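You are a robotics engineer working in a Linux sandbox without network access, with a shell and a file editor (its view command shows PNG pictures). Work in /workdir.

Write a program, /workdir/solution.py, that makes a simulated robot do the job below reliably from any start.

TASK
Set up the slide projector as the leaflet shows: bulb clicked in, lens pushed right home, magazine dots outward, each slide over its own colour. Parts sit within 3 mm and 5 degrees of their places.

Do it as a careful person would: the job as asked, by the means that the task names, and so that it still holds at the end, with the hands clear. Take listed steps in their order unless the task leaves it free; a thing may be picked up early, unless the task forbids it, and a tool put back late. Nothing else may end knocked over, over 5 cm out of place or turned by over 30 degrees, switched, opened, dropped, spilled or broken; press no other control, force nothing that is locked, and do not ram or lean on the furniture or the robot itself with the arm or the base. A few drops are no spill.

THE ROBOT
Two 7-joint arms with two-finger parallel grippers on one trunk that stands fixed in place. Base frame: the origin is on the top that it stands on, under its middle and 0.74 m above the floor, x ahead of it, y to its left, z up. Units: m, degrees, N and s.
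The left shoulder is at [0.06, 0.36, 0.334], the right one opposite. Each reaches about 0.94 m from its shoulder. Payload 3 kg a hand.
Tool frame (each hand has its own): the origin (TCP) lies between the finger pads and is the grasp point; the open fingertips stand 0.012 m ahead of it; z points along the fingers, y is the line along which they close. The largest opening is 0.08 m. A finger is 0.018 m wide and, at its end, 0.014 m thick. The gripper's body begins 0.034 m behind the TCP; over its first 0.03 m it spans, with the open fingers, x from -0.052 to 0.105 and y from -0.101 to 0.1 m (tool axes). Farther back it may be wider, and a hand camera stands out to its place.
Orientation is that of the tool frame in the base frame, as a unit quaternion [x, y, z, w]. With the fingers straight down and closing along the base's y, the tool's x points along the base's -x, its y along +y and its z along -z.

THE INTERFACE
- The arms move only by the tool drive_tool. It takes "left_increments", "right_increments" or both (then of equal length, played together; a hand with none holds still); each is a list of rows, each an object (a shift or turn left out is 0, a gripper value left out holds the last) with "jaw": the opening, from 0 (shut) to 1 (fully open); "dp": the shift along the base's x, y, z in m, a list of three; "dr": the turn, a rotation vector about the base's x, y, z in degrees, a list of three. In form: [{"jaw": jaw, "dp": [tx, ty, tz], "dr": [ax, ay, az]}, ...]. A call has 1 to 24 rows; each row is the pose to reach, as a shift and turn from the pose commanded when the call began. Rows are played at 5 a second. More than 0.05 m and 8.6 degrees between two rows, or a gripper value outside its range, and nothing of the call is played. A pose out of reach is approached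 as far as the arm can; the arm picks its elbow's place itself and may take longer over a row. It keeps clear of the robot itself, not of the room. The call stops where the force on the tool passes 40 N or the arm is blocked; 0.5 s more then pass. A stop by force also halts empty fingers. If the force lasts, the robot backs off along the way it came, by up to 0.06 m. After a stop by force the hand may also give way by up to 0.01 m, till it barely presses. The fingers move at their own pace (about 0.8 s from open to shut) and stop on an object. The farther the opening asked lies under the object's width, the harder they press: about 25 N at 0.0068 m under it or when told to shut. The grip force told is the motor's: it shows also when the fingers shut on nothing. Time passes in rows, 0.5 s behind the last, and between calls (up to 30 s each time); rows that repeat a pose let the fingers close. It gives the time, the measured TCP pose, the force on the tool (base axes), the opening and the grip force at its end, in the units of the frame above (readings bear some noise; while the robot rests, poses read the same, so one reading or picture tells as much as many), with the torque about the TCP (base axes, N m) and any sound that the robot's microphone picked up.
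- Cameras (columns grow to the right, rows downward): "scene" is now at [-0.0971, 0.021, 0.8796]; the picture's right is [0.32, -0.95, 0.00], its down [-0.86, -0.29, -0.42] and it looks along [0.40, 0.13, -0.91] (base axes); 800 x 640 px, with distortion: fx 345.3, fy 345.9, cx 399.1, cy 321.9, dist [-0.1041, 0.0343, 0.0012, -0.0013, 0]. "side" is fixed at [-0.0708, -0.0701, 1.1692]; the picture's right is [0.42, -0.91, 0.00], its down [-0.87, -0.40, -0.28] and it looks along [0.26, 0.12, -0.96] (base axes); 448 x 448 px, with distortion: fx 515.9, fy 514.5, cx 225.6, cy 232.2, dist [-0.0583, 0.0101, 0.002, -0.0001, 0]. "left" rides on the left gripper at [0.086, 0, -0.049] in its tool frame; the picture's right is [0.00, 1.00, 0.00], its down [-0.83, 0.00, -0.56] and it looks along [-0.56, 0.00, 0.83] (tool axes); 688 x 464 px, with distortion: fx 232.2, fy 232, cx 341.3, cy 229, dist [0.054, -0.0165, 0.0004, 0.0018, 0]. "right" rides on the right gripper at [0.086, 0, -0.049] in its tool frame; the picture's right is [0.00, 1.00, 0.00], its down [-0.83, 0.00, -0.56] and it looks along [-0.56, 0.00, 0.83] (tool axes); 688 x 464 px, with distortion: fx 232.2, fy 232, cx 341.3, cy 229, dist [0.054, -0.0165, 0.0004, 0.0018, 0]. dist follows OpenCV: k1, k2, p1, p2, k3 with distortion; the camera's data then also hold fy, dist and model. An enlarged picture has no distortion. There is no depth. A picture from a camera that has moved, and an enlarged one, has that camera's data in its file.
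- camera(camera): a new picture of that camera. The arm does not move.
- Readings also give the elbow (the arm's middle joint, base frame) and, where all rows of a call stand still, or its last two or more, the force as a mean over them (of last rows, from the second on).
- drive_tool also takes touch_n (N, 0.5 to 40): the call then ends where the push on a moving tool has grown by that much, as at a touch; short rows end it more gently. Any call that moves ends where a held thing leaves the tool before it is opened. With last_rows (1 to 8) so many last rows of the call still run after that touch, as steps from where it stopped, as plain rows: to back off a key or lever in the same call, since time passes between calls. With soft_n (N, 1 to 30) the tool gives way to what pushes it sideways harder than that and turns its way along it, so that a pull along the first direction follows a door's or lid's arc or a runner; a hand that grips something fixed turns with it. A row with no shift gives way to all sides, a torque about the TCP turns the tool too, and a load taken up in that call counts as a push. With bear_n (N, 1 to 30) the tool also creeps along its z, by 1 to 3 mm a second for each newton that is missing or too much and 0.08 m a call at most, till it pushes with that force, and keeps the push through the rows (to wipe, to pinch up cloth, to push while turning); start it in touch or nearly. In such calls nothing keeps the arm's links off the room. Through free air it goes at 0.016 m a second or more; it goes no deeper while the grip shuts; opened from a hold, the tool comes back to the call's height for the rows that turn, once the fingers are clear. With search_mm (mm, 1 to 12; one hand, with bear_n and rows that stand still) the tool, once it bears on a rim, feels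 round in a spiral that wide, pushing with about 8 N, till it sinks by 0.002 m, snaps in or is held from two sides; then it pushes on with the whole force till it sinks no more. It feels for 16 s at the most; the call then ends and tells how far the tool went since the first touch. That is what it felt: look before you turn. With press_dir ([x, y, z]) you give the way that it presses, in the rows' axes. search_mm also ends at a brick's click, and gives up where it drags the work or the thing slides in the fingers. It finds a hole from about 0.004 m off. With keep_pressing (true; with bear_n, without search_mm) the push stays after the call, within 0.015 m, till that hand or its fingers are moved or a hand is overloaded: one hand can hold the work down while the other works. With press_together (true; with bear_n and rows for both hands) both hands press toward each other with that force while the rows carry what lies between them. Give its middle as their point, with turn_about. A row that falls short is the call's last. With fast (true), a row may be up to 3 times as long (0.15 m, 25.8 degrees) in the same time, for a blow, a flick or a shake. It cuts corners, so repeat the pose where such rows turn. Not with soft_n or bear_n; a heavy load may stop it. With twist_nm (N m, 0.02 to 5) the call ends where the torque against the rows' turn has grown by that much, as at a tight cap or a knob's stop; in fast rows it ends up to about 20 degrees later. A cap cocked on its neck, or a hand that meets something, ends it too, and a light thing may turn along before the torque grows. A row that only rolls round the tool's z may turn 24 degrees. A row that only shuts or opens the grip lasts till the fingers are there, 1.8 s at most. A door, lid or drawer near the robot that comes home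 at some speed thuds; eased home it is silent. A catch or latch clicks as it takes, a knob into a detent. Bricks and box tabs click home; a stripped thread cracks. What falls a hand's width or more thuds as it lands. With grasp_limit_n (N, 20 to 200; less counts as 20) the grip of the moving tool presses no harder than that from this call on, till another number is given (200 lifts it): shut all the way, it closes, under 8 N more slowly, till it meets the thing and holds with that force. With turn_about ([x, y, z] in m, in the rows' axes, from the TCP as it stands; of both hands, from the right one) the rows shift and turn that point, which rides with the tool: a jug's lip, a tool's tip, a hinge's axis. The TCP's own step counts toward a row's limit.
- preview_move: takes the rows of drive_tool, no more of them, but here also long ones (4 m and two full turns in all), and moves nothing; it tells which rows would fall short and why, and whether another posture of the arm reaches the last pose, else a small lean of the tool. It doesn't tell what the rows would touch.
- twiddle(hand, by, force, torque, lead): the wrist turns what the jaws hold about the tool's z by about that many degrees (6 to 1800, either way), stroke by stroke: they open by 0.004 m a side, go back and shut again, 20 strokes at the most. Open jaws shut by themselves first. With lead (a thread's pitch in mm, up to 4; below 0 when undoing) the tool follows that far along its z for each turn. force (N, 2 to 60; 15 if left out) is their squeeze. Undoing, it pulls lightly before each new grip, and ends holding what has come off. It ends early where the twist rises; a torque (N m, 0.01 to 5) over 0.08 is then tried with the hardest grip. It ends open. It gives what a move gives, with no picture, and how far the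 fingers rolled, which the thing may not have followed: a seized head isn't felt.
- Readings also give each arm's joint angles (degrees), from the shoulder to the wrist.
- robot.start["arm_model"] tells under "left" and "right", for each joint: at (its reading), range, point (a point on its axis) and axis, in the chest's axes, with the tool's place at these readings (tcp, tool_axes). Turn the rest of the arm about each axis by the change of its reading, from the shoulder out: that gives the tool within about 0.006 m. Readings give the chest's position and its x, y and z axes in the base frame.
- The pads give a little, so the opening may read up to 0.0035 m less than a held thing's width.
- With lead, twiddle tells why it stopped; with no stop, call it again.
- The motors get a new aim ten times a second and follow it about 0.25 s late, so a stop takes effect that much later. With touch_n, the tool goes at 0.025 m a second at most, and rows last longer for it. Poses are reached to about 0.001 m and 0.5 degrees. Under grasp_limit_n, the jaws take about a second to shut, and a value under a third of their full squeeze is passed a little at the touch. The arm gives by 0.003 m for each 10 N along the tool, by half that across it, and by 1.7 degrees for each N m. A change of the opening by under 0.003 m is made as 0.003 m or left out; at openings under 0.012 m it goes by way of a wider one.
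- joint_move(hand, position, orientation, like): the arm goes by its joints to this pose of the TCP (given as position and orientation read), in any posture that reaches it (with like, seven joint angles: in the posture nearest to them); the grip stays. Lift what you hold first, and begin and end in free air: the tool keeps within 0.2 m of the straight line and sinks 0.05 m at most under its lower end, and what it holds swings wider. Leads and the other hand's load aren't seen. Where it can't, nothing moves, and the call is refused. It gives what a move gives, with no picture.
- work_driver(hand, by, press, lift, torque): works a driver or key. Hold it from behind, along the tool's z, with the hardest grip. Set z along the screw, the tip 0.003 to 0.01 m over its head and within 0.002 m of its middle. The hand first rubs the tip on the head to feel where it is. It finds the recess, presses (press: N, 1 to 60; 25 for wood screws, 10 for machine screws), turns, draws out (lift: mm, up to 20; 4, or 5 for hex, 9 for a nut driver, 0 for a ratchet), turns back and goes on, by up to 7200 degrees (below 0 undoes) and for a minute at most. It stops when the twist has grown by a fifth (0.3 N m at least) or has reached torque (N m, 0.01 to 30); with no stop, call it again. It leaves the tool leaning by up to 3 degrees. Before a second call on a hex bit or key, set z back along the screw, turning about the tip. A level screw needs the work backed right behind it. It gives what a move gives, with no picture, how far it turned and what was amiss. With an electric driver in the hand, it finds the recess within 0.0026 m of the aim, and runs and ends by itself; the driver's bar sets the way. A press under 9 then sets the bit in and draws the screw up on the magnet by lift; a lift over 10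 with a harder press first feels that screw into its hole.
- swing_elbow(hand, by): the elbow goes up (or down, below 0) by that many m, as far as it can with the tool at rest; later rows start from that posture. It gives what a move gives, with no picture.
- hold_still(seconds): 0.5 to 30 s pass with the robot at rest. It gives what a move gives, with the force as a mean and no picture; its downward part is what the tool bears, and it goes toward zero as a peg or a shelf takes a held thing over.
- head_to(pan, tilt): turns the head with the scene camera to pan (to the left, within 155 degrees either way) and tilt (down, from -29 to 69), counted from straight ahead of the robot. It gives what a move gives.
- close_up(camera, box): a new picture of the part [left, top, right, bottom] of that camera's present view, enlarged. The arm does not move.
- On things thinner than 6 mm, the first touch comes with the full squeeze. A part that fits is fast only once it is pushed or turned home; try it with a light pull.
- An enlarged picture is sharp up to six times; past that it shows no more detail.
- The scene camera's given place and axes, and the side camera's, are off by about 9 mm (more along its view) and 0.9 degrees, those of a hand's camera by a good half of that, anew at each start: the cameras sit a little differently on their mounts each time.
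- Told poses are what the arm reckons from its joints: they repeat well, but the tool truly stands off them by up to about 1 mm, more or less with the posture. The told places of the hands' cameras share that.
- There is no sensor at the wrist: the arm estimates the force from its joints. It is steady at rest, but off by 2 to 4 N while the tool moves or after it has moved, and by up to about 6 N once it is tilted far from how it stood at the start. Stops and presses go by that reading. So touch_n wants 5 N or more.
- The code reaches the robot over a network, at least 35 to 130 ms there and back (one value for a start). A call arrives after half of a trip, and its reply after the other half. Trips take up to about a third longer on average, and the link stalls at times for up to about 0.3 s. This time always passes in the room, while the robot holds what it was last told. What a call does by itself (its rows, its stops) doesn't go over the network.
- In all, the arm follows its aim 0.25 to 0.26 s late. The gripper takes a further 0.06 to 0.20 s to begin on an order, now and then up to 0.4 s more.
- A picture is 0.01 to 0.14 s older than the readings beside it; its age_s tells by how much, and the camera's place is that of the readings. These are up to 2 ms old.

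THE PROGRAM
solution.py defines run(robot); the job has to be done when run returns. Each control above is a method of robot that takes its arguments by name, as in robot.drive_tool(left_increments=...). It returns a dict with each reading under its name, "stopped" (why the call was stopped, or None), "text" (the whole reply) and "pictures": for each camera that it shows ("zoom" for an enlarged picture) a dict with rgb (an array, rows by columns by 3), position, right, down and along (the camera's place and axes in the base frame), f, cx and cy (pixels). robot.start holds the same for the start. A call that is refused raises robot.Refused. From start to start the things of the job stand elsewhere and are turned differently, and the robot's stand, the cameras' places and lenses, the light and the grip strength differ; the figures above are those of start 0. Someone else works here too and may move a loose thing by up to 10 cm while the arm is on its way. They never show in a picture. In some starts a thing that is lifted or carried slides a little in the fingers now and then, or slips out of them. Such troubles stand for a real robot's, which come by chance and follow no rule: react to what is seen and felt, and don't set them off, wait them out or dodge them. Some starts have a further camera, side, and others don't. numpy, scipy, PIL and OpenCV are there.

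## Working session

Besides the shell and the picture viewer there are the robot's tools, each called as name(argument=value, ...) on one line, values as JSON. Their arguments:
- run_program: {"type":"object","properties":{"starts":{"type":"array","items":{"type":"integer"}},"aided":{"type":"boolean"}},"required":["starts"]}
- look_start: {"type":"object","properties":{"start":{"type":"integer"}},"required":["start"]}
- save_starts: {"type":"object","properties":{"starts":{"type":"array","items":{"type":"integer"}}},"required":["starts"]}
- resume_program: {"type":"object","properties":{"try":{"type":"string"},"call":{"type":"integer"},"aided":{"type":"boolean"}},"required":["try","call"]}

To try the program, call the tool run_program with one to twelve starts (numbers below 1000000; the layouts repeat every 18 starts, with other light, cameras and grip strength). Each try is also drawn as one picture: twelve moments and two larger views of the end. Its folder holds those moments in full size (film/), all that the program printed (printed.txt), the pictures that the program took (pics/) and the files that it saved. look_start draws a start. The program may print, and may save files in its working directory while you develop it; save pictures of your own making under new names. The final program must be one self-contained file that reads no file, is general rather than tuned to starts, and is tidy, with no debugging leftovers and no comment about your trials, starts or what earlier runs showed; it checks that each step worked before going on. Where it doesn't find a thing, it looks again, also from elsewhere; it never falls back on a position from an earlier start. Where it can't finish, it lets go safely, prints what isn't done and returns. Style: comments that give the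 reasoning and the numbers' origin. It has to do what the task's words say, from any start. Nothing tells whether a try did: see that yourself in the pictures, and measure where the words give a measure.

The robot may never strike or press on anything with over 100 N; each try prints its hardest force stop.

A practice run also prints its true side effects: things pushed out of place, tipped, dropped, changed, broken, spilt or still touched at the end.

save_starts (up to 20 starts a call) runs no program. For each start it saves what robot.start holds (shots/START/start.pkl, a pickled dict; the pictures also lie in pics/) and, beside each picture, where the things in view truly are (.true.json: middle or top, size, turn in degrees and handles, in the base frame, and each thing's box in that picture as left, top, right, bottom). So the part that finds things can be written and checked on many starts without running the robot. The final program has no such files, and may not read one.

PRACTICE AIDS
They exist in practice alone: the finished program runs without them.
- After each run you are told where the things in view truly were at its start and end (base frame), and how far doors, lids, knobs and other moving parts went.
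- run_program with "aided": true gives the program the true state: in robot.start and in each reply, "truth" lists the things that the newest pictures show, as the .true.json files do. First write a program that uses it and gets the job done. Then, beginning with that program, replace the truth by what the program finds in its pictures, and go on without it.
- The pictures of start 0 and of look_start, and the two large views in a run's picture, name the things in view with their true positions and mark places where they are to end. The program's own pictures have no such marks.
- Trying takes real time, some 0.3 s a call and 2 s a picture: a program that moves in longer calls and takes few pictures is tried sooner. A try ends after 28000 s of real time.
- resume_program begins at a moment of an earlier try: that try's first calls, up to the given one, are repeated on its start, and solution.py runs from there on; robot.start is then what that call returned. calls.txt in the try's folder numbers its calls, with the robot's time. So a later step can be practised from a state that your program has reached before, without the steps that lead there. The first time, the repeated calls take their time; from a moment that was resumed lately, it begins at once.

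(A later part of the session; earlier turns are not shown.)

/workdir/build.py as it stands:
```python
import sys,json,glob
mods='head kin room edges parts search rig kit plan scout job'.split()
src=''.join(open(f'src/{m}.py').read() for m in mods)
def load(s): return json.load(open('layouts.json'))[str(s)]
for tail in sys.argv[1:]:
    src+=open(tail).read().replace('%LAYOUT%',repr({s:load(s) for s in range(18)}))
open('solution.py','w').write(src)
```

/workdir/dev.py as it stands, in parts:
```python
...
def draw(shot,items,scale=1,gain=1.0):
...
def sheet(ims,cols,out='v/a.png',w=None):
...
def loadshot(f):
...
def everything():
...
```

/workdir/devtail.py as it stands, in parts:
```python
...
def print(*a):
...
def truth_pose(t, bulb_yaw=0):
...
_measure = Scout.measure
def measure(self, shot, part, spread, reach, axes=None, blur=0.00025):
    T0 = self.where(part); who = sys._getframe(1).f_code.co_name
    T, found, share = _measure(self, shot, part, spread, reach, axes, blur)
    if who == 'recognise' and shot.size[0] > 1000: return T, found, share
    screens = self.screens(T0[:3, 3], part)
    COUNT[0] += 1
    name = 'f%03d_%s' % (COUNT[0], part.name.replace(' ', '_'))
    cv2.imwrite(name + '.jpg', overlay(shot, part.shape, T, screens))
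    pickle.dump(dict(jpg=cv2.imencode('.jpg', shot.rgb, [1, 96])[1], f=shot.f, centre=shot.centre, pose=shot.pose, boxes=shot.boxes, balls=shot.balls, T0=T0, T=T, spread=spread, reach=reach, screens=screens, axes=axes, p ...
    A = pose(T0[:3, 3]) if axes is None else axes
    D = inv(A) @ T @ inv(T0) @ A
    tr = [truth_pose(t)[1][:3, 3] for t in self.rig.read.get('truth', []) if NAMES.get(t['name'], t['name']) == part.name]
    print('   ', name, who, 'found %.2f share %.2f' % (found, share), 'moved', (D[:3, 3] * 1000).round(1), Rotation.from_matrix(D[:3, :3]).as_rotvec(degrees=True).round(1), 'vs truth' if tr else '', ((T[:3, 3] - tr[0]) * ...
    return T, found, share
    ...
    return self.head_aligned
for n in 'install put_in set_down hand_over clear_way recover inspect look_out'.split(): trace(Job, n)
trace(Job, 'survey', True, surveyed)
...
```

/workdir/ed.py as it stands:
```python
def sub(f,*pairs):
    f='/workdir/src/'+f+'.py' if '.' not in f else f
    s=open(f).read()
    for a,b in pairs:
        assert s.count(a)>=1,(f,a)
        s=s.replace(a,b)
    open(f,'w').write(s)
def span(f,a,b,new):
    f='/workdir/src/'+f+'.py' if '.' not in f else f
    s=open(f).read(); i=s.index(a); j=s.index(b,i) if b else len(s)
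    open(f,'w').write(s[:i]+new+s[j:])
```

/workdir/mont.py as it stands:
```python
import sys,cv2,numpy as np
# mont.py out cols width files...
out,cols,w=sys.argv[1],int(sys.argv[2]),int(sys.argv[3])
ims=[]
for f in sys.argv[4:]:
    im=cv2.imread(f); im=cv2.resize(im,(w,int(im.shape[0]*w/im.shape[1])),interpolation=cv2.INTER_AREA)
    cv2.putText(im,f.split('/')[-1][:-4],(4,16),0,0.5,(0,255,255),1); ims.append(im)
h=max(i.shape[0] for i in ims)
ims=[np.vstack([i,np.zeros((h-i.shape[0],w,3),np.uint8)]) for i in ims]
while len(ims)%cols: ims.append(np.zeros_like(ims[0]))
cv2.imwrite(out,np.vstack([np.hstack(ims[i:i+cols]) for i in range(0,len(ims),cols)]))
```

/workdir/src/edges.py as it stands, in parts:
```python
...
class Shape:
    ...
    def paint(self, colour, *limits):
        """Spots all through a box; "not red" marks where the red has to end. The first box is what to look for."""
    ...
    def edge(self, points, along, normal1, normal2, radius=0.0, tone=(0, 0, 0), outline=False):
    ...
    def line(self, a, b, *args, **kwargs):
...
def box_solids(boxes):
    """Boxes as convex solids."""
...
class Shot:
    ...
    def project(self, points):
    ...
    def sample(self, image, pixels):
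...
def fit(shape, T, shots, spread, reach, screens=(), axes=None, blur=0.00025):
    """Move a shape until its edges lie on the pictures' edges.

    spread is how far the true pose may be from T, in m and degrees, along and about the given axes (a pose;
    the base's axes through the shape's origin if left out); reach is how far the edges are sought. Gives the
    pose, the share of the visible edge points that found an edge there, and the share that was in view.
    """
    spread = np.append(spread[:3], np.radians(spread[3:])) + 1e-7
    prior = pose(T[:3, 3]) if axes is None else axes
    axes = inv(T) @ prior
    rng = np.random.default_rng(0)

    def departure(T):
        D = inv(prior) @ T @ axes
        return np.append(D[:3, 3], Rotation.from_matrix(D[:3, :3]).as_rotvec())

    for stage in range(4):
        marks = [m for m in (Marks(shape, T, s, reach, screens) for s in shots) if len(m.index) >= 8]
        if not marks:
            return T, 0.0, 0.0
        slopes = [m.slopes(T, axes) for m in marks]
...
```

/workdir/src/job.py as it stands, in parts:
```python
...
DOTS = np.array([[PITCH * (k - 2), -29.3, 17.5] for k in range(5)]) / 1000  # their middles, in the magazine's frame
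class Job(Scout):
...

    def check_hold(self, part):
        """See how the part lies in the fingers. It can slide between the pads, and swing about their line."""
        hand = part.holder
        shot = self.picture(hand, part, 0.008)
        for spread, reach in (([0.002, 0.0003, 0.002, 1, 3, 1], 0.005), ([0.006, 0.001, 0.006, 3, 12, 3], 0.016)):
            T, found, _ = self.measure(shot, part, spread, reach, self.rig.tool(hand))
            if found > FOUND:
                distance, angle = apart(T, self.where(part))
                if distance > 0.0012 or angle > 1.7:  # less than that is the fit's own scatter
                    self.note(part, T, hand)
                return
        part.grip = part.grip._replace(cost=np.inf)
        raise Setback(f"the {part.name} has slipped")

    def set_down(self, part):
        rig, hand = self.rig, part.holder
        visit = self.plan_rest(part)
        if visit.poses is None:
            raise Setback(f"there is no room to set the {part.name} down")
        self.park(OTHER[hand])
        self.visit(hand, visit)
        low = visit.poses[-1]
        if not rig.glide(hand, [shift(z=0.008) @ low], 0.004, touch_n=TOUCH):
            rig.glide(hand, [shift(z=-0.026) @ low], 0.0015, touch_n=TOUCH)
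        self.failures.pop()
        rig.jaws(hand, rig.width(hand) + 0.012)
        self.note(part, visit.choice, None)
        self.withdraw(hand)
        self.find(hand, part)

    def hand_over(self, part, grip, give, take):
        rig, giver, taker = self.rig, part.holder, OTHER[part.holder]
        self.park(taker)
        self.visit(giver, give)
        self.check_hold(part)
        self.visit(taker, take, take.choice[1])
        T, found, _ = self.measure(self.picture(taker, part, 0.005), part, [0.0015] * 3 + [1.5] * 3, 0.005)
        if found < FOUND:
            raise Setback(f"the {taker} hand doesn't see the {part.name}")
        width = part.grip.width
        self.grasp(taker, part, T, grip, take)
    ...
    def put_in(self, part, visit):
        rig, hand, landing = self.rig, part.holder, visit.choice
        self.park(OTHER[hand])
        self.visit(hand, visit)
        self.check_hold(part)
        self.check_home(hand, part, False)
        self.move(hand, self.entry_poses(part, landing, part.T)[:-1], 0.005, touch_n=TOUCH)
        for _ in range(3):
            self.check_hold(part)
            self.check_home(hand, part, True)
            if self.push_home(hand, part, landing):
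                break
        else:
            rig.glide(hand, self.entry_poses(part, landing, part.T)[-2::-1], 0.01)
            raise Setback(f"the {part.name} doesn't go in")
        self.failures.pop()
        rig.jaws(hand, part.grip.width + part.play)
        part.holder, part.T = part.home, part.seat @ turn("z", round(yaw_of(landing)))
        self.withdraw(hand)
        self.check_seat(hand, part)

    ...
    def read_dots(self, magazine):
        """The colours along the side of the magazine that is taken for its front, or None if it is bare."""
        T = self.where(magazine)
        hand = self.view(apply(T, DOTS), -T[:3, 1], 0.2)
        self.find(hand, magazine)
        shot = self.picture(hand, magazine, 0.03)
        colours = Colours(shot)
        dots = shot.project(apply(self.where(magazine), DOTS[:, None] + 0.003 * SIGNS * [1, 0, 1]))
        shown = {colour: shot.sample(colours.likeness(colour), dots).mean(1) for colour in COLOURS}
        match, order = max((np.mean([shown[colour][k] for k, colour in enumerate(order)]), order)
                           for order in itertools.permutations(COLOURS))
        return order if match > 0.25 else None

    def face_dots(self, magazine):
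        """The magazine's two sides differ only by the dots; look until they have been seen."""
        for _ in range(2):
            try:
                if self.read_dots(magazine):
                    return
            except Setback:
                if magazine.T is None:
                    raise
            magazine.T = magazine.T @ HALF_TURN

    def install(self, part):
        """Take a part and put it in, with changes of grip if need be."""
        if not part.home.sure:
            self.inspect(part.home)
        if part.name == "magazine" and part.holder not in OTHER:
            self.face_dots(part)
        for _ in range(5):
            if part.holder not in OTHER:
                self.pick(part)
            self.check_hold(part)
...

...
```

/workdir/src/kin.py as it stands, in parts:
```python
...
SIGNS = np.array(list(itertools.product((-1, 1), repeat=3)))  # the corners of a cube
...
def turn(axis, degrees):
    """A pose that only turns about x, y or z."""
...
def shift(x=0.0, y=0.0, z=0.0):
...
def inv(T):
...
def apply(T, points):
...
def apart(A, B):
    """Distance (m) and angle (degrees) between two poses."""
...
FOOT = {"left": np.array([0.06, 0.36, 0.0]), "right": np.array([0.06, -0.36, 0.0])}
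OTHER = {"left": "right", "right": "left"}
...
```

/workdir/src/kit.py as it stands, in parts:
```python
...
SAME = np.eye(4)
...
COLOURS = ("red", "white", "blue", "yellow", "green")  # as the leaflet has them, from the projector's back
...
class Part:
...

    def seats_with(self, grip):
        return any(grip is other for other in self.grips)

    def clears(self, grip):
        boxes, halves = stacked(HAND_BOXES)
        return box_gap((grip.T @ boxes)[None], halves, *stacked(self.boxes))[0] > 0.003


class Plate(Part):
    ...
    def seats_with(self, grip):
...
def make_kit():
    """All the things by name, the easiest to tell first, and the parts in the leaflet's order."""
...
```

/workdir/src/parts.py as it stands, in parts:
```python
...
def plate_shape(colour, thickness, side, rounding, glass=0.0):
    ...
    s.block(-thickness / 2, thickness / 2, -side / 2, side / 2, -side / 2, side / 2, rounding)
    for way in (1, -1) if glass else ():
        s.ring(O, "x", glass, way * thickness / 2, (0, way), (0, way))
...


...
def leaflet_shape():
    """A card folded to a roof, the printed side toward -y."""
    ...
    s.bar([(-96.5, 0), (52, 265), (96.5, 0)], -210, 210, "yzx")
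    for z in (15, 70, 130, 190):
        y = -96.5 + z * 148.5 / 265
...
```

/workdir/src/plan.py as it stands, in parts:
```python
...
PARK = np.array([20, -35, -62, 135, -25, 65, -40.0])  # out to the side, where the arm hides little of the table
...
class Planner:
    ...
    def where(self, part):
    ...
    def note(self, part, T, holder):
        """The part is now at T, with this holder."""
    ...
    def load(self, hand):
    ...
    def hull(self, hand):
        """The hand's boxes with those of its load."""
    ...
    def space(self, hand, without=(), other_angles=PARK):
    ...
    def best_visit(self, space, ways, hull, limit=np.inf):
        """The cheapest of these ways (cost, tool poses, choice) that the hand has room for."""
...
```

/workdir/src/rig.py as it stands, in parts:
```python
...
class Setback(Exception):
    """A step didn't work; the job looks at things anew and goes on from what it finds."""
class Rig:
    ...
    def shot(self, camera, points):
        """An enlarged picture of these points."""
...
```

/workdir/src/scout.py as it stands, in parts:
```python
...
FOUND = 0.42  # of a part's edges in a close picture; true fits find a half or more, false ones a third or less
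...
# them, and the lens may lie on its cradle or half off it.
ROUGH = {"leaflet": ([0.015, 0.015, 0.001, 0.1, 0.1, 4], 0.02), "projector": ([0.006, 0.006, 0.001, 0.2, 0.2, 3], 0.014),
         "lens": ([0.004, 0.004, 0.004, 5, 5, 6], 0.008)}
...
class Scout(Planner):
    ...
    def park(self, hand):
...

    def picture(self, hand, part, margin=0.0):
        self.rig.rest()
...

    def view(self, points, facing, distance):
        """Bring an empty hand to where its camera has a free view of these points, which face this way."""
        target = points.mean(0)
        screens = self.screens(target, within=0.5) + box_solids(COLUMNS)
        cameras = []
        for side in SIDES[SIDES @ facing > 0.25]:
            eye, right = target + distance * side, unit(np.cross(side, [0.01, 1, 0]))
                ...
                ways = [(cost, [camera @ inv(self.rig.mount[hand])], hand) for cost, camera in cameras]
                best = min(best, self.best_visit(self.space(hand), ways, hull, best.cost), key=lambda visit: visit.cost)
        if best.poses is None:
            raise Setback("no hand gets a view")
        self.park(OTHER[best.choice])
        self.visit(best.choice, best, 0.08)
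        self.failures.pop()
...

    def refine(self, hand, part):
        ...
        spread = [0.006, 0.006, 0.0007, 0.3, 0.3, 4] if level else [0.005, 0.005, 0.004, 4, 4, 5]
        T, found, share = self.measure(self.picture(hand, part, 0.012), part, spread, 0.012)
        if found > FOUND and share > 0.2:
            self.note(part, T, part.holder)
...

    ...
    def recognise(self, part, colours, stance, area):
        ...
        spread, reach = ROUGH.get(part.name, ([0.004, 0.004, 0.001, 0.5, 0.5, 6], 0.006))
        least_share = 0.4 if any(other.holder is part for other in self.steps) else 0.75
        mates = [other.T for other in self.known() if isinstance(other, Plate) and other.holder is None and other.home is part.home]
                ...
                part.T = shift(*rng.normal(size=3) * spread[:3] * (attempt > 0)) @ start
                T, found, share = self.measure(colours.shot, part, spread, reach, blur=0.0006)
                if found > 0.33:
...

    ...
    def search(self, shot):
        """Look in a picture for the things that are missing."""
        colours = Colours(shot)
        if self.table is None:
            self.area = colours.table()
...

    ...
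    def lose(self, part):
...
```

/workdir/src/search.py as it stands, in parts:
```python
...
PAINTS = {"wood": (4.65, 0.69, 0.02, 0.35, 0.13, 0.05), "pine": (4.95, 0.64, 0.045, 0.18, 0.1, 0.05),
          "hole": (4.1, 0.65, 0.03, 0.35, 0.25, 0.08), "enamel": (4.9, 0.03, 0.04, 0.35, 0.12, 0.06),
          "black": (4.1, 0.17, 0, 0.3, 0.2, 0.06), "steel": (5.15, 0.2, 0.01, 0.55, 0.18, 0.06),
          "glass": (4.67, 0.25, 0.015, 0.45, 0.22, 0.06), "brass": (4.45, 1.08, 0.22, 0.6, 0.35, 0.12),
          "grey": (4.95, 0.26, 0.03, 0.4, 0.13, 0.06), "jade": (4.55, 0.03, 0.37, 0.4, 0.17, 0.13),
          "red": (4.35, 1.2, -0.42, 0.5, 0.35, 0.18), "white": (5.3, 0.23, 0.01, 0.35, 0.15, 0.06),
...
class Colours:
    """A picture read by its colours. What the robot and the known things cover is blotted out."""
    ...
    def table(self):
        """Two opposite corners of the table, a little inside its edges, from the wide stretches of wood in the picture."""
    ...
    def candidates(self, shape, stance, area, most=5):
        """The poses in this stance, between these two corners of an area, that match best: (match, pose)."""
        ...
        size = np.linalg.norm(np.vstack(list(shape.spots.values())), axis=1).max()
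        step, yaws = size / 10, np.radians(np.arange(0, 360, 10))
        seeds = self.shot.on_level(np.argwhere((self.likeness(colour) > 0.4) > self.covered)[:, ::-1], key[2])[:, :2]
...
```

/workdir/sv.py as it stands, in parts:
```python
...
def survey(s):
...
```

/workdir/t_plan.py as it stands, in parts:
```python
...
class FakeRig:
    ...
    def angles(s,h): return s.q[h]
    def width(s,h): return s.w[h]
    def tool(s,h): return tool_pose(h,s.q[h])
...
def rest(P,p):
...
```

View /workdir/v/a.png

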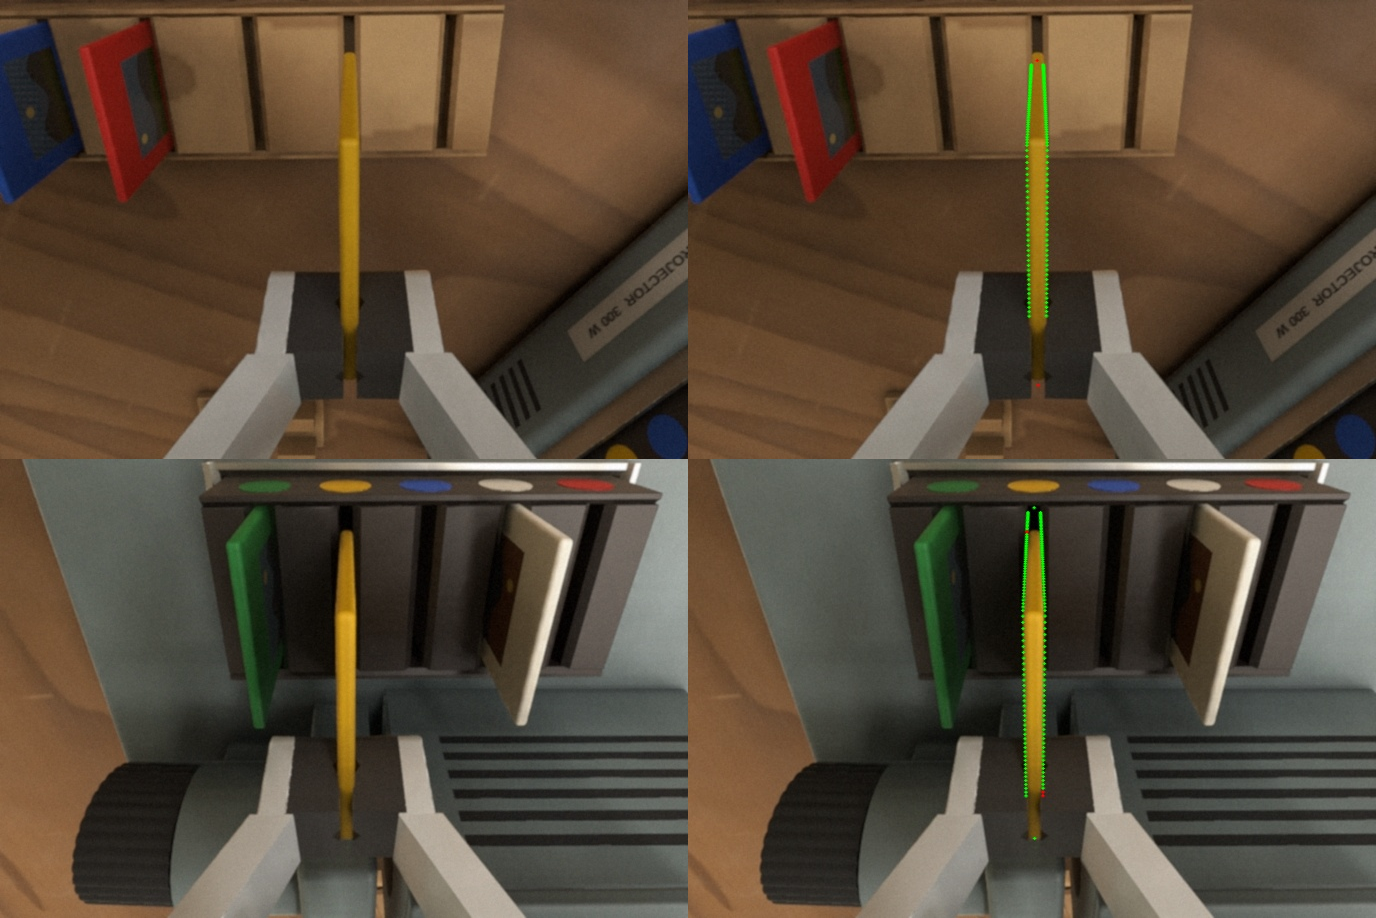

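View /workdir/v/b.png

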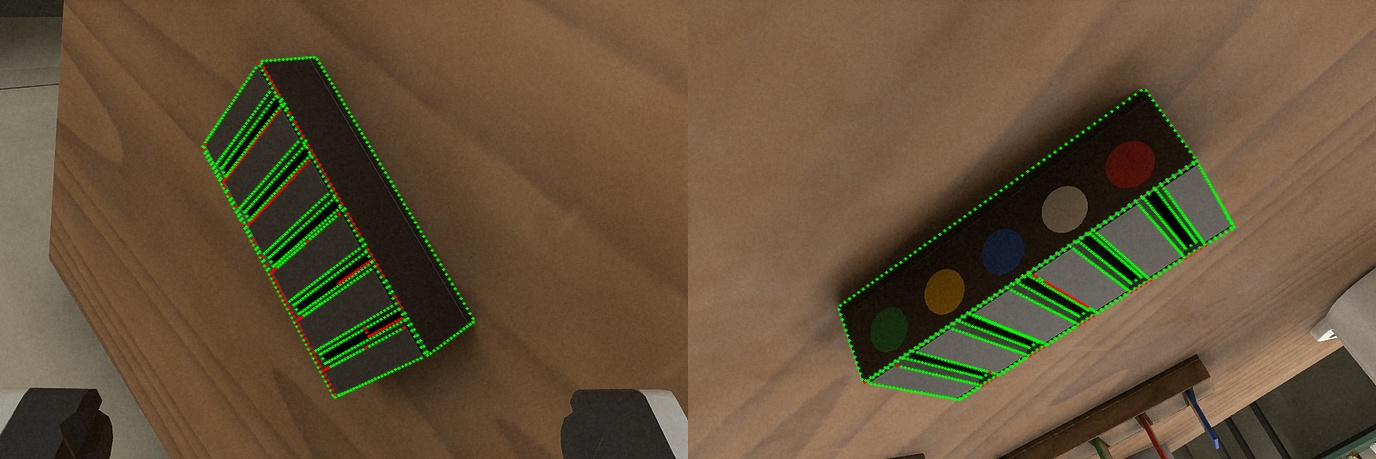

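```bash
cd /workdir; python3 - <<'EOF'
from ed import *
sub('parts',("""    for way in (1, -1) if glass else ():""","""    # Seen edge-on, only its corners tell where it lies in its plane, so they get many points.
    for y, z in SIGNS[:4, 1:]:
        corner = (y * Y + z * Z) * (side / 2 - 0.3 * rounding)
        s.edge(corner + np.linspace(-1, 1, 12)[:, None] * (thickness / 2 - rounding) * X, X, y * Y, z * Z)
    for way in (1, -1) if glass else ():"""))
span('job',"        colours = Colours(shot)\n        dots","    def face_dots","""        dots = shot.project(apply(self.where(magazine), DOTS[:, None] + 0.003 * SIGNS * [1, 0, 1]))
        # Shade dims and tints all the dots alike, so only their differences count.
        shown = shot.sample(Colours(shot).channels, dots).mean(1)
        shown -= shown.mean(0)
        if shown[:, 1].std() < 0.25:  # in warmth the dots scatter by 0.8, a bare side by 0.02
            return None
        return max(itertools.permutations(COLOURS), key=lambda order: (shown * [PAINTS[colour][:3] for colour in order]).sum())

""")
EOF
cat > t30.py <<'EOF'
# in-hand plate fits from the grasp-time hold, versus truth-free consistency
from dev import *
import dev; everything(); from dev import *
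kit,_=make_kit()
for run in sys.argv[1:]:
    ref={}
    for f in sorted(glob.glob(run+'/f*slide.pkl')):
        s,d=loadshot(f); p=kit[d['part']]
        if d['who']!='check_hold': ref.pop(p,None); continue
        ref.setdefault(p,inv(d['axes'])@d['T0'])
        T0=d['axes']@ref[p]
        T,fo,sh=fit(p.shape,T0,[s],[0.002, 0.0003, 0.002, 1, 3, 1],0.005,d['screens'],d['axes'])
        D=inv(d['axes'])@T@inv(ref[p]); c=(inv(d['axes'])@T)[:3,3]-ref[p][:3,3]
        print(f[-22:],'%.2f %.2f'%(fo,sh),(c*1000).round(1),Rotation.from_matrix(D[:3,:3]).as_rotvec(degrees=True).round(1))
EOF
python3 t30.py runs/023_start0 runs/023_start1 | awk 'NR<16 || NR>40'; python3 mont.py v/a.png 2 600 runs/023_start2/pics/01[4-7]_zoom.png
```

```text
0/f058_white_slide.pkl 0.89 0.82 [ 0.3 -0.  -0.7] [0.2 0.1 0.2]
0/f059_white_slide.pkl 0.81 0.86 [ 1.5 -0.1 -2.1] [ 0.2 -0.3  0.2]
0/f061_white_slide.pkl 0.86 0.89 [ 2.2 -0.1 -3.2] [ 0.4 -0.8  0.3]
0/f066_green_slide.pkl 0.78 0.69 [-0.5  0.  -1. ] [-0.   1.5  0. ]
0/f067_green_slide.pkl 0.83 0.69 [-0.5 -0.  -0.9] [-0.1  1.4  0. ]
0/f069_green_slide.pkl 0.82 0.69 [-0.2 -0.  -0.9] [ 0.1  0.3 -0.1]
/f073_yellow_slide.pkl 0.78 0.86 [-1.1  0.   0.3] [ 0.4 -0.8  0.4]
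/f074_yellow_slide.pkl 0.88 0.88 [ 1.6  0.2 -1. ] [0.1 1.5 0.4]
/f076_yellow_slide.pkl 0.88 0.89 [ 4.5  0.1 -3. ] [0.2 5.1 0.4]
/f078_yellow_slide.pkl 0.82 0.89 [ 3.2  0.2 -2. ] [0.  2.6 0.4]
/f080_yellow_slide.pkl 0.77 0.89 [ 3.   0.2 -1.9] [-0.   2.5  0.4]
/f082_yellow_slide.pkl 0.92 0.87 [-0.3  0.2 -0. ] [ 0.1 -0.1  0.5]
/f083_yellow_slide.pkl 0.94 0.87 [ 0.1  0.3 -0.2] [-0.  -0.1  0.5]
/f085_yellow_slide.pkl 0.90 0.70 [-1.5  0.  -1.2] [0.  1.3 0.5]
/f086_yellow_slide.pkl 0.70 0.70 [-0.9  0.  -0.8] [ 0.1 -1.2  0.5]
/f133_yellow_slide.pkl 0.85 0.75 [-2.4  0.1 -0.9] [-0.1 -0.5  0.4]
/f134_yellow_slide.pkl 0.85 0.76 [-1.5  0.2 -1.3] [-0.2 -0.5  0.3]
/f136_yellow_slide.pkl 0.76 0.77 [-1.6 -0.1 -0.9] [ 0.4 -1.9  0. ]
/f138_yellow_slide.pkl 0.76 0.76 [-1.4  0.3 -1.9] [-0.2  1.5  0.3]
/f140_yellow_slide.pkl 0.79 0.76 [-1.5 -0.1 -1.7] [0.4 0.7 0. ]
/f142_yellow_slide.pkl 0.84 0.76 [-2.3  0.1 -0.6] [-0.1 -2.   0.4]
/f143_yellow_slide.pkl 0.76 0.76 [-1.7 -0.1 -1.3] [ 0.3 -0.3  0.3]
/f145_yellow_slide.pkl 0.75 0.77 [-1.6  0.  -1.3] [-0.1 -1.   0.3]
/f147_yellow_slide.pkl 0.75 0.73 [4.2 0.1 1.9] [-0.2  1.6  0.1]
/f149_yellow_slide.pkl 0.78 0.77 [-2.2 -0.2 -0.9] [ 0.4 -3.6  0.2]
1/f061_white_slide.pkl 0.84 0.57 [-1.1 -0.1 -0.6] [ 0.1  0.3 -0.1]
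1/f062_white_slide.pkl 0.78 0.57 [ 0.2 -0.1 -0.8] [ 0.1 -0.8 -0. ]
1/f064_white_slide.pkl 0.76 0.57 [-1.2 -0.  -0.9] [-0.   0.9 -0. ]
t1/f069_blue_slide.pkl 0.89 0.75 [-3.4 -0.1 -0.2] [-0.2  0.9 -0.3]
t1/f070_blue_slide.pkl 0.87 0.75 [-3.5 -0.1 -0.2] [-0.   0.9 -0.3]
t1/f072_blue_slide.pkl 0.84 0.68 [-3.5 -0.2 -0.1] [ 0.1  0.9 -0.2]
/f077_yellow_slide.pkl 0.86 0.74 [ 0.1 -0.2  0.3] [ 0.   1.1 -0.4]
/f078_yellow_slide.pkl 0.87 0.74 [-0.1 -0.1  0.5] [-0.1  0.9 -0.3]
/f080_yellow_slide.pkl 0.87 0.69 [ 0.1 -0.1  0.4] [-0.1  0.5 -0.1]
1/f084_green_slide.pkl 0.89 0.76 [-0.6 -0.2 -0.8] [ 0.1  0.8 -0.3]
1/f085_green_slide.pkl 0.89 0.77 [-0.5 -0.1 -1. ] [-0.   1.3 -0.3]
1/f087_green_slide.pkl 0.87 0.70 [-0.5 -0.1 -1. ] [-0.1  1.2 -0.1]
rt1/f091_red_slide.pkl 0.90 0.84 [-0.6 -0.2 -0.6] [-0.2  1.  -0.4]
rt1/f092_red_slide.pkl 0.87 0.79 [-0.3 -0.2 -0.9] [-0.2  0.5 -0.6]
rt1/f094_red_slide.pkl 0.90 0.85 [-0.4 -0.2 -0.6] [-0.  -0.  -0.5]
```

View /workdir/v/a.png

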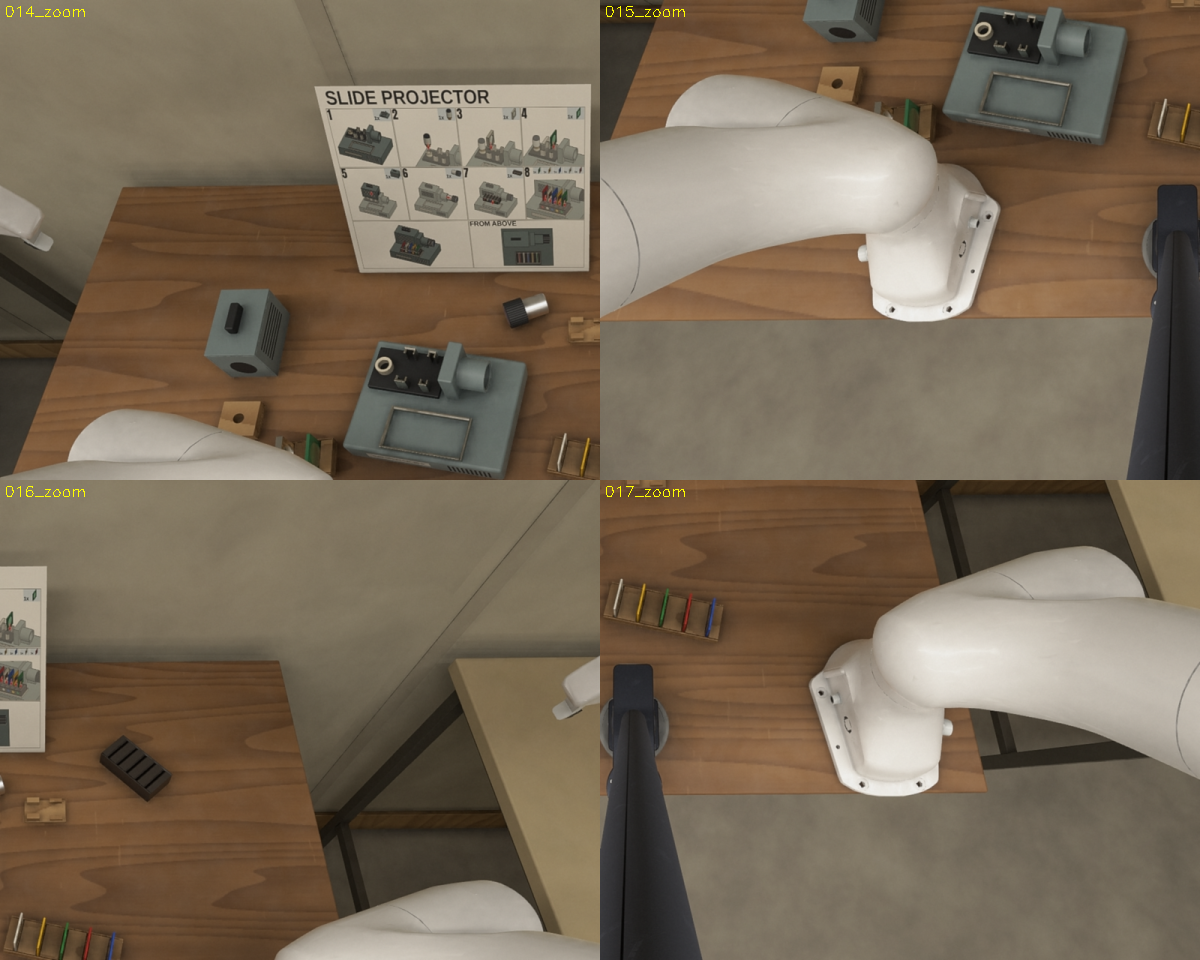

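```bash
cd /workdir; cat > t31.py <<'EOF'
from dev import *
import dev,re; everything(); from dev import *
kit,_=make_kit()
for run in sys.argv[1:]:
    log=open(run+'/printed.txt').read()
    for f in sorted(glob.glob(run+'/f*.pkl')):
        n=os.path.basename(f)[:-4]
        if not re.search('slide|filter|condenser',n): continue
        s,d=loadshot(f); p=kit[d['part']]
        if d['who'] not in('refine','check_seat'): continue
        m=re.search(n+r'.*vs truth \[(.*)\]',log); old=np.array(m.group(1).split(),float)
        T,fo,sh=fit(p.shape,d['T0'],[s],d['spread'],d['reach'],d['screens'],d['axes'])
        print(n,d['who'],'%.2f->%.2f'%(d['found'],fo),old,(old+(T-d['T'])[:3,3]*1000).round(1))
EOF
python3 t31.py runs/023_start[013]; python3 - <<'EOF'
from ed import *
span('parts',"    for z in (15, 70, 130, 190):",None,"""    for z in (10, 50, 90):
        y = -96.5 + z * 148.5 / 265
        s.paint("white", -195, 195, y, y, z, z)
        s.paint("not wood", -195, 195, y, y, z, z)
    # The wall behind may be as pale as the card, so only the table serves to tell where it ends.
    s.paint("wood", -195, 195, -115, -115, 0, 0)
    s.paint("wood", -230, -230, -90, -70, 0, 0)
    s.paint("wood", 230, 230, -90, -70, 0, 0)
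    return s
""")
sub('scout',("""least_share = 0.4 if any(other.holder is part for other in self.steps) else 0.75""","""least_share = 0.4 if part.name in ("leaflet", "projector") else 0.75"""))
EOF
cat > t32.py <<'EOF'
from sv import *
for s in range(36,54):
    shots,th=survey(s); tr=dict(truth_pose(t) for t in load(s).values()); sh=shots[0]; c=Colours(sh)
    print(s,[ '%.2f d%.0f a%.0f'%(m,apart(T,tr['leaflet'])[0]*1000,apart(T,tr['leaflet'])[1]) for m,T in c.candidates(leaflet_shape(),SAME,c.table(),3)])
EOF
python3 t32.py
```

```text
f016_condenser refine 0.75->0.47 [ 0.3  0.  -0.2] [ 6.7  0.1 -0.1]
f017_heat_filter refine 0.63->0.61 [ 0.1  0.2 -0.2] [ 0.2  0.2 -0.1]
f023_condenser check_seat 0.93->0.92 [ 0.3 -0.6  0.5] [ 0.3 -0.5  0.5]
f024_heat_filter refine 0.78->0.74 [-1.3  0.6 -0.1] [-1.1  0.6 -0. ]
f030_heat_filter check_seat 0.87->0.87 [-0.5  0.6  0.6] [-0.5  0.4  0.4]
f056_white_slide refine 0.83->0.82 [-0.6 -0.4  0.1] [-0.9 -0.5  0.3]
f057_yellow_slide refine 0.91->0.82 [-0.5 -0.3 -0. ] [-0.4 -0.3  0. ]
f063_white_slide check_seat 0.70->0.76 [-0.8  0.9  0.2] [-0.8  0.9  0.6]
f064_green_slide refine 0.89->0.88 [ 1.2  0.2 -0. ] [ 0.  -0.4  0.1]
f065_red_slide refine 0.88->0.82 [ 0.4 -0.9  0.2] [ 0.4 -0.9  0.2]
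f071_green_slide check_seat 0.93->0.92 [-0.7  0.2  0.7] [-0.7  0.1  0.8]
f072_yellow_slide refine 0.72->0.69 [-0.6 -0.1  0. ] [-0.8 -0.1  0.1]
f004_heat_filter refine 0.62->0.59 [ 0.4 -0.4  0.3] [ 0.4 -0.4  0.3]
f005_condenser refine 0.79->0.76 [ 0.8 -0.6 -0. ] [ 0.9 -0.6  0.1]
f017_condenser refine 0.60->0.62 [ 0.8 -0.4  0.4] [ 0.8 -0.4  0.4]
f024_condenser check_seat 0.80->0.80 [1.  0.  0.1] [ 1.  -0.2  0.4]
f025_heat_filter refine 0.62->0.63 [ 0.7 -0.2  0.5] [ 0.7 -0.3  0.6]
f031_heat_filter check_seat 0.89->0.88 [ 0.7 -0.3  0.3] [ 0.7 -0.4  0.4]
f059_white_slide refine 0.95->0.95 [1.3 0.7 0.1] [-0.   0.2 -0.2]
f060_yellow_slide refine 0.89->0.85 [ 0.3  0.4 -0. ] [ 0.   0.2 -0.2]
f066_white_slide check_seat 0.92->0.93 [ 0.4 -0.1  0.2] [-0.1 -0.2  0.4]
f067_blue_slide refine 0.78->0.83 [3.7 1.9 0. ] [0.5 0.7 0.1]
f068_red_slide refine 0.90->0.83 [-0.   0.5  0.1] [0.2 0.5 0.1]
f074_blue_slide check_seat 0.93->0.93 [ 1.3  0.5 -0.3] [0.5 0.3 0.2]
f075_yellow_slide refine 0.95->0.90 [0.3 0.4 0. ] [0.4 0.5 0.1]
f076_green_slide refine 0.88->0.83 [ 0.4  0.4 -0.3] [ 0.5  0.4 -0.3]
f082_yellow_slide check_seat 0.94->0.94 [-0.2  0.2  0. ] [-0.1  0.3  0.1]
f083_green_slide refine 0.93->0.89 [-0.  -0.2 -0.3] [ 0.  -0.2 -0.2]
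f089_green_slide check_seat 0.93->0.93 [ 1.  -0.3 -0.5] [ 0.3 -0.5 -0.5]
f090_red_slide refine 0.97->0.92 [0.1 0.3 0.1] [0.2 0.3 0.2]
f096_red_slide check_seat 0.93->0.91 [-0.7 -0.6 -0.1] [-0.4 -0.5 -0.7]
f015_condenser refine 0.79->0.81 [-0.9 -0.5 -0.4] [-0.8 -0.4 -0.3]
f016_heat_filter refine 0.73->0.71 [ 0.2 -0.7 -0.1] [ 0.2 -0.7 -0.2]
f022_condenser check_seat 0.80->0.84 [ 0.3  0.4 -0.6] [ 0.3  0.4 -0.6]
f023_heat_filter refine 0.82->0.82 [ 1.2 -0.3  0.1] [ 1.3 -0.2  0.3]
f029_heat_filter check_seat 0.86->0.87 [ 0.5 -0.7  0.2] [ 0.6 -0.7  0.7]
36 ['0.84 d1 a2', '0.46 d171 a150', '0.44 d192 a179']
37 ['0.84 d6 a3', '0.47 d200 a75', '0.48 d170 a80']
38 ['0.85 d35 a2', '0.52 d254 a70', '0.46 d149 a90']
39 ['0.85 d3 a2', '0.57 d117 a27', '0.48 d170 a87']
40 ['0.85 d10 a2', '0.50 d174 a139', '0.50 d183 a81']
41 ['0.85 d38 a2', '0.44 d140 a170', '0.48 d218 a75']
42 ['0.80 d15 a1', '0.46 d216 a69', '0.43 d179 a177']
43 ['0.68 d63 a28', '0.46 d198 a88', '0.51 d140 a26']
44 ['0.84 d19 a3', '0.59 d102 a30', '0.46 d145 a93']
45 ['0.83 d16 a2', '0.54 d104 a30', '0.48 d181 a81']
46 ['0.77 d32 a0', '0.59 d114 a33', '0.48 d147 a148']
47 ['0.86 d21 a1', '0.52 d218 a69', '0.45 d171 a93']
48 ['0.66 d31 a25', '0.49 d165 a81', '0.43 d183 a79']
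49 ['0.86 d23 a1', '0.46 d193 a86', '0.50 d121 a167']
50 ['0.84 d13 a0', '0.48 d184 a83', '0.48 d177 a153']
51 ['0.85 d17 a1', '0.48 d175 a87', '0.46 d130 a164']
52 ['0.83 d19 a2', '0.47 d232 a74', '0.47 d186 a86']
53 ['0.86 d13 a2', '0.50 d196 a73', '0.49 d130 a164']
```

```bash
cd /workdir; python3 - <<'EOF'
from ed import *
sub('search',("step, yaws = size / 10,","step, yaws = min(size / 10, 0.015),"))
EOF
time python3 t32.py; cat > t33.py <<'EOF'
from dev import *
import dev,re; everything(); from dev import *
kit,_=make_kit()
s,d=loadshot('runs/023_start0/f016_condenser.pkl'); p=kit[d['part']]
print((d['T']-d['T0'])[:3,3]*1000,apart(d['T'],d['T0']))
r0=np.random.default_rng
ims=[]
for k in range(8):
    np.random.default_rng=lambda x:r0(k)
    t=time.time();T,fo,sh=fit(p.shape,d['T0'],[s],d['spread'],d['reach'],d['screens'],d['axes']); print(k,fo,(T-d['T'])[:3,3]*1000,time.time()-t)
    if k==0: ims=[draw(s,[(p.shape,T)]),draw(s,[(p.shape,d['T'])])]
sheet(ims,2)
EOF
python3 t33.py
```

```text
36 ['0.85 d5 a2', '0.57 d111 a33', '0.51 d186 a180']
37 ['0.84 d8 a2', '0.50 d154 a138', '0.50 d179 a179']
38 ['0.85 d36 a2', '0.51 d200 a150', '0.58 d153 a31']
39 ['0.85 d5 a0', '0.60 d118 a29', '0.49 d170 a88']
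40 ['0.85 d10 a2', '0.56 d113 a40', '0.50 d177 a139']
41 ['0.85 d36 a2', '0.59 d120 a31', '0.48 d143 a85']
42 ['0.81 d14 a1', '0.48 d218 a69', '0.43 d181 a178']
43 ['0.85 d25 a2', '0.46 d167 a88', '0.59 d157 a179']
44 ['0.85 d21 a3', '0.59 d103 a30', '0.46 d146 a93']
45 ['0.82 d17 a3', '0.48 d181 a80', '0.49 d180 a149']
46 ['0.78 d31 a1', '0.59 d115 a33', '0.49 d164 a179']
47 ['0.85 d20 a2', '0.52 d218 a68', '0.42 d163 a174']
48 ['0.85 d18 a2', '0.49 d167 a80', '0.50 d143 a155']
49 ['0.86 d21 a1', '0.42 d130 a158', '0.46 d193 a86']
50 ['0.84 d13 a0', '0.48 d184 a83', '0.56 d112 a26']
51 ['0.85 d12 a2', '0.60 d100 a32', '0.49 d176 a87']
52 ['0.83 d17 a2', '0.47 d227 a73', '0.47 d187 a86']
53 ['0.86 d14 a1', '0.56 d127 a39', '0.50 d196 a73']
[ 0.998 -1.666 -0.108] (np.float64(0.0019451613861173197), np.float64(4.84208618694782))
0 0.4709425664981193 [6.437 0.124 0.139] 0.07361006736755371
1 0.736058014592752 [-0.034 -0.01  -0.006] 0.07109260559082031
2 0.7354455016610008 [-0.035 -0.011 -0.007] 0.0683751106262207
3 0.7360918651480253 [-0.034 -0.01  -0.006] 0.07098817825317383
4 0.7357472741529031 [-0.035 -0.011 -0.006] 0.07229495048522949
5 0.7356409881945536 [-0.034 -0.011 -0.006] 0.06858396530151367
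6 0.7360580348901243 [-0.035 -0.01  -0.006] 0.0710442066192627
7 0.7360368483186794 [-0.034 -0.01  -0.006] 0.07060503959655762
real	0m16.525s
user	0m17.872s
sys	0m0.475s
```

View /workdir/v/a.png

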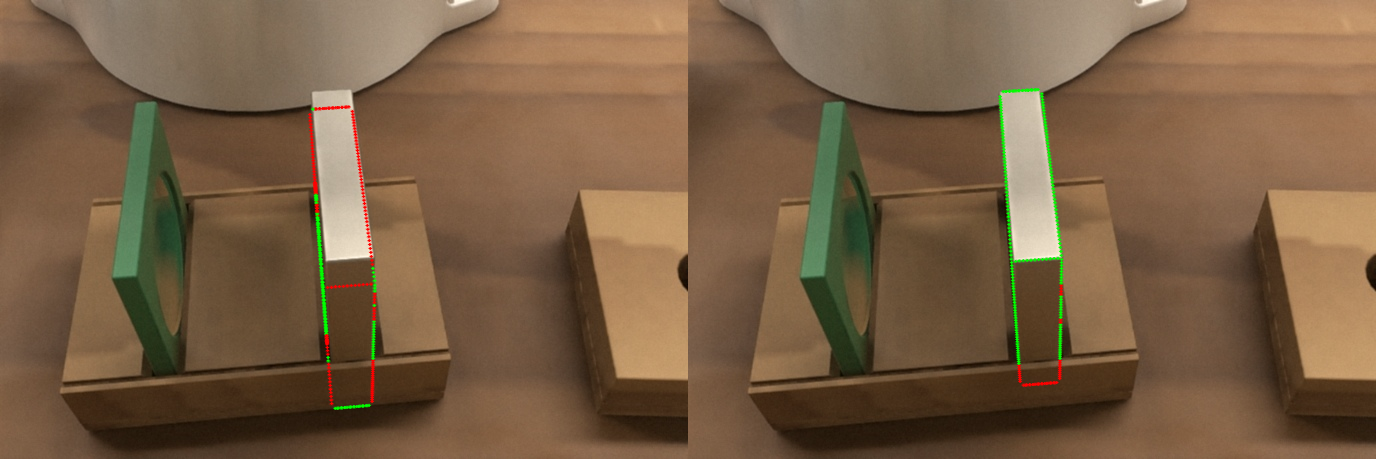

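```bash
cd /workdir; python3 - <<'EOF'
from ed import *
sub('edges',("axes=None, blur=0.00025):","axes=None, blur=0.00025, seed=0):"),("    rng = np.random.default_rng(0)\n\n    def departure","    rng = np.random.default_rng(seed)\n\n    def departure"))
span('scout',"    def measure(","    def picture(",'''    def measure(self, shot, part, spread, reach, axes=None, blur=0.00025, tries=4, screens=()):
        """Fit a part to a picture: its pose, the share of its edges found, and the share in view.

        The search goes by chance and may end on the wrong edges, so the best of a few tries counts.
        """
        T = self.where(part)
        screens = self.screens(T[:3, 3], part) + list(screens)
        return max((fit(part.shape, T, [shot], spread, reach, screens, axes, blur, seed) for seed in range(tries)),
                   key=lambda result: result[1])

''')
sub('scout',("reach, blur=0.0006)","reach, blur=0.0006, tries=2)"),
("""        T, found, share = self.measure(self.picture(hand, part, 0.012), part, spread, 0.012)
""","""        rack = box_solids([self.racks[part]]) if part in self.racks and level and part.T[2, 2] > 0.9 else ()
        T, found, share = self.measure(self.picture(hand, part, 0.012), part, spread, 0.012, screens=rack)
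"""),("([0.015, 0.015, 0.001, 0.1, 0.1, 4], 0.02)","([0.02, 0.02, 0.001, 0.1, 0.1, 3], 0.03)"),
("def view(self, points, facing, distance):","def view(self, points, facing, distance, holder=None):"),
('''which face this way."""
        target''','''which face this way.

        The other arm makes way, unless it is the holder of what is looked at.
        """
        target'''),
("""                best = min(best, self.best_visit(self.space(hand), ways, hull, best.cost), key=lambda visit: visit.cost)
""","""                space = self.space(hand, (), self.rig.angles(holder) if holder else PARK)
                best = min(best, self.best_visit(space, ways, hull, best.cost), key=lambda visit: visit.cost)
"""),("""        self.park(OTHER[best.choice])
""","""        if not holder:
            self.park(OTHER[best.choice])
"""))
span('job',"    def check_hold(","    def set_down(",'''    def check_hold(self, part):
        """See how the part lies in the fingers. It can slide between the pads, and swing about their line."""
        hand = part.holder
        self.rig.rest()
        if self.rig.width(hand) < 0.001:
            self.lose(part)
            raise Setback(f"the {part.name} has slipped out")
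        if part.edge_on():
            return
        shot = self.picture(hand, part, 0.008)
        for spread, reach in (([0.002, 0.0003, 0.002, 1, 3, 1], 0.005), ([0.006, 0.001, 0.006, 3, 12, 3], 0.016)):
            T, found, _ = self.measure(shot, part, spread, reach, self.rig.tool(hand))
            if found > FOUND:
                distance, angle = apart(T, self.where(part))
                if distance > 0.0012 or angle > 1.7:  # less than that is the fit's own scatter
                    self.note(part, T, hand)
                return
        part.grip = part.grip._replace(cost=np.inf)
        raise Setback(f"the {part.name} has slipped")

    def show_face(self, part):
        """A plate held by its faces stands edge-on to that hand's camera; only the other one sees how it lies."""
        hand, side = part.holder, np.sign(FOOT[part.holder][1])
        ways = [(0.0, [shift(x, side * 0.12, 0.27) @ turn("z", heading) @ turn("y", 180)], None)
                for x in (0.3, 0.38) for heading in (0, 25, -25, 180)]
        visit = self.best_visit(self.space(hand), ways, self.hull(hand))
        if visit.poses is None:
            raise Setback(f"the {part.name} can't be held up")
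        self.park(OTHER[hand])
        self.visit(hand, visit)
        self.failures.pop()
        T = self.where(part)
        viewer = self.view(T[None, :3, 3], -side * np.sign(T[1, 0]) * T[:3, 0], 0.2, hand)
        T, found, _ = self.measure(self.picture(viewer, part, 0.02), part, [0.006, 0.0005, 0.006, 1, 12, 1], 0.02,
                                   self.rig.tool(hand), tries=8)
        if found < FOUND:
            raise Setback(f"the {viewer} hand doesn't see the {part.name}")
        self.note(part, T, hand)

''')
sub('job',("""            self.face_dots(part)
        for _""","""            self.face_dots(part)
        if part.edge_on():
            self.show_face(part)
        for _"""),("        for _ in range(3):\n            self.check_hold(part)","        for _ in range(2):\n            self.check_hold(part)"))
sub('kit',("""    def clears(self, grip):""","""    def edge_on(self):
        return False

    def clears(self, grip):"""),("""    def seats_with(self, grip):
        return True
""","""    def seats_with(self, grip):
        return True

    def edge_on(self):
        \"\"\"Whether a hand holds it by its faces.\"\"\"
        return self.holder in OTHER and abs(self.T[1, 0]) > 0.9
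"""))
sub('devtail.py',("def measure(self, shot, part, spread, reach, axes=None, blur=0.00025):","def measure(self, shot, part, spread, reach, axes=None, blur=0.00025, tries=4, screens=()):"),("reach, axes, blur)\n","reach, axes, blur, tries, screens)\n"),("screens = self.screens(T0[:3, 3], part)","screens = self.screens(T0[:3, 3], part) + list(screens)"),("inspect look_out","inspect look_out show_face"))
EOF
(OMP_NUM_THREADS=1 python3 t25.py 36 37 38 39 40 41 42 43 44 > o1.txt 2>&1 & OMP_NUM_THREADS=1 python3 t25.py 45 46 47 48 49 50 51 52 53 > o2.txt 2>&1; wait); cat o1.txt o2.txt | cut -c1-18,42-; python3 build.py devtail.py
```

```text
36 True 0.2s 10.5s78] ['lens d6 a9', 'condenser d2 a6', 'lamp block MISSING']
37 True 0.1s 10.2s66] []
38 True 0.1s 10.3s78] ['heat filter MISSING', 'condenser MISSING', 'bulb MISSING']
39 True 0.1s 9.6s 6] ['lens d7 a8']
40 True 0.1s 9.2s 2] ['lens d10 a1']
41 True 0.1s 8.0s 6] ['leaflet d6 a0', 'magazine d12 a1', 'lens d10 a1', 'blue slide d7 a1', 'bulb d7 a9']
42 True 0.1s 7.2s 6] ['lens d6 a3', 'green slide d4 a13']
43 True 0.1s 7.3s 6] ['lens d9 a1', 'bulb MISSING', 'lamp block MISSING']
44 True 0.1s 8.5s 8] ['lens d9 a2', 'bulb MISSING']
45 True 0.1s 7.3s 6] ['lens d8 a4']
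46 True 0.1s 11.2s78] ['condenser MISSING', 'bulb d5 a11']
47 True 0.1s 10.2s78] ['lens d8 a1', 'condenser MISSING', 'bulb MISSING', 'lamp block MISSING']
48 True 0.1s 6.5s 6] []
49 True 0.1s 8.9s 6] ['green slide d6 a4']
50 True 0.1s 5.5s 2] []
51 True 0.1s 5.1s 6] ['bulb MISSING']
52 True 0.1s 8.0s 8] ['lens d1 a6', 'bulb MISSING', 'lamp block MISSING']
53 True 0.1s 6.7s 6] ['lens d2 a5', 'condenser d4 a4']
```

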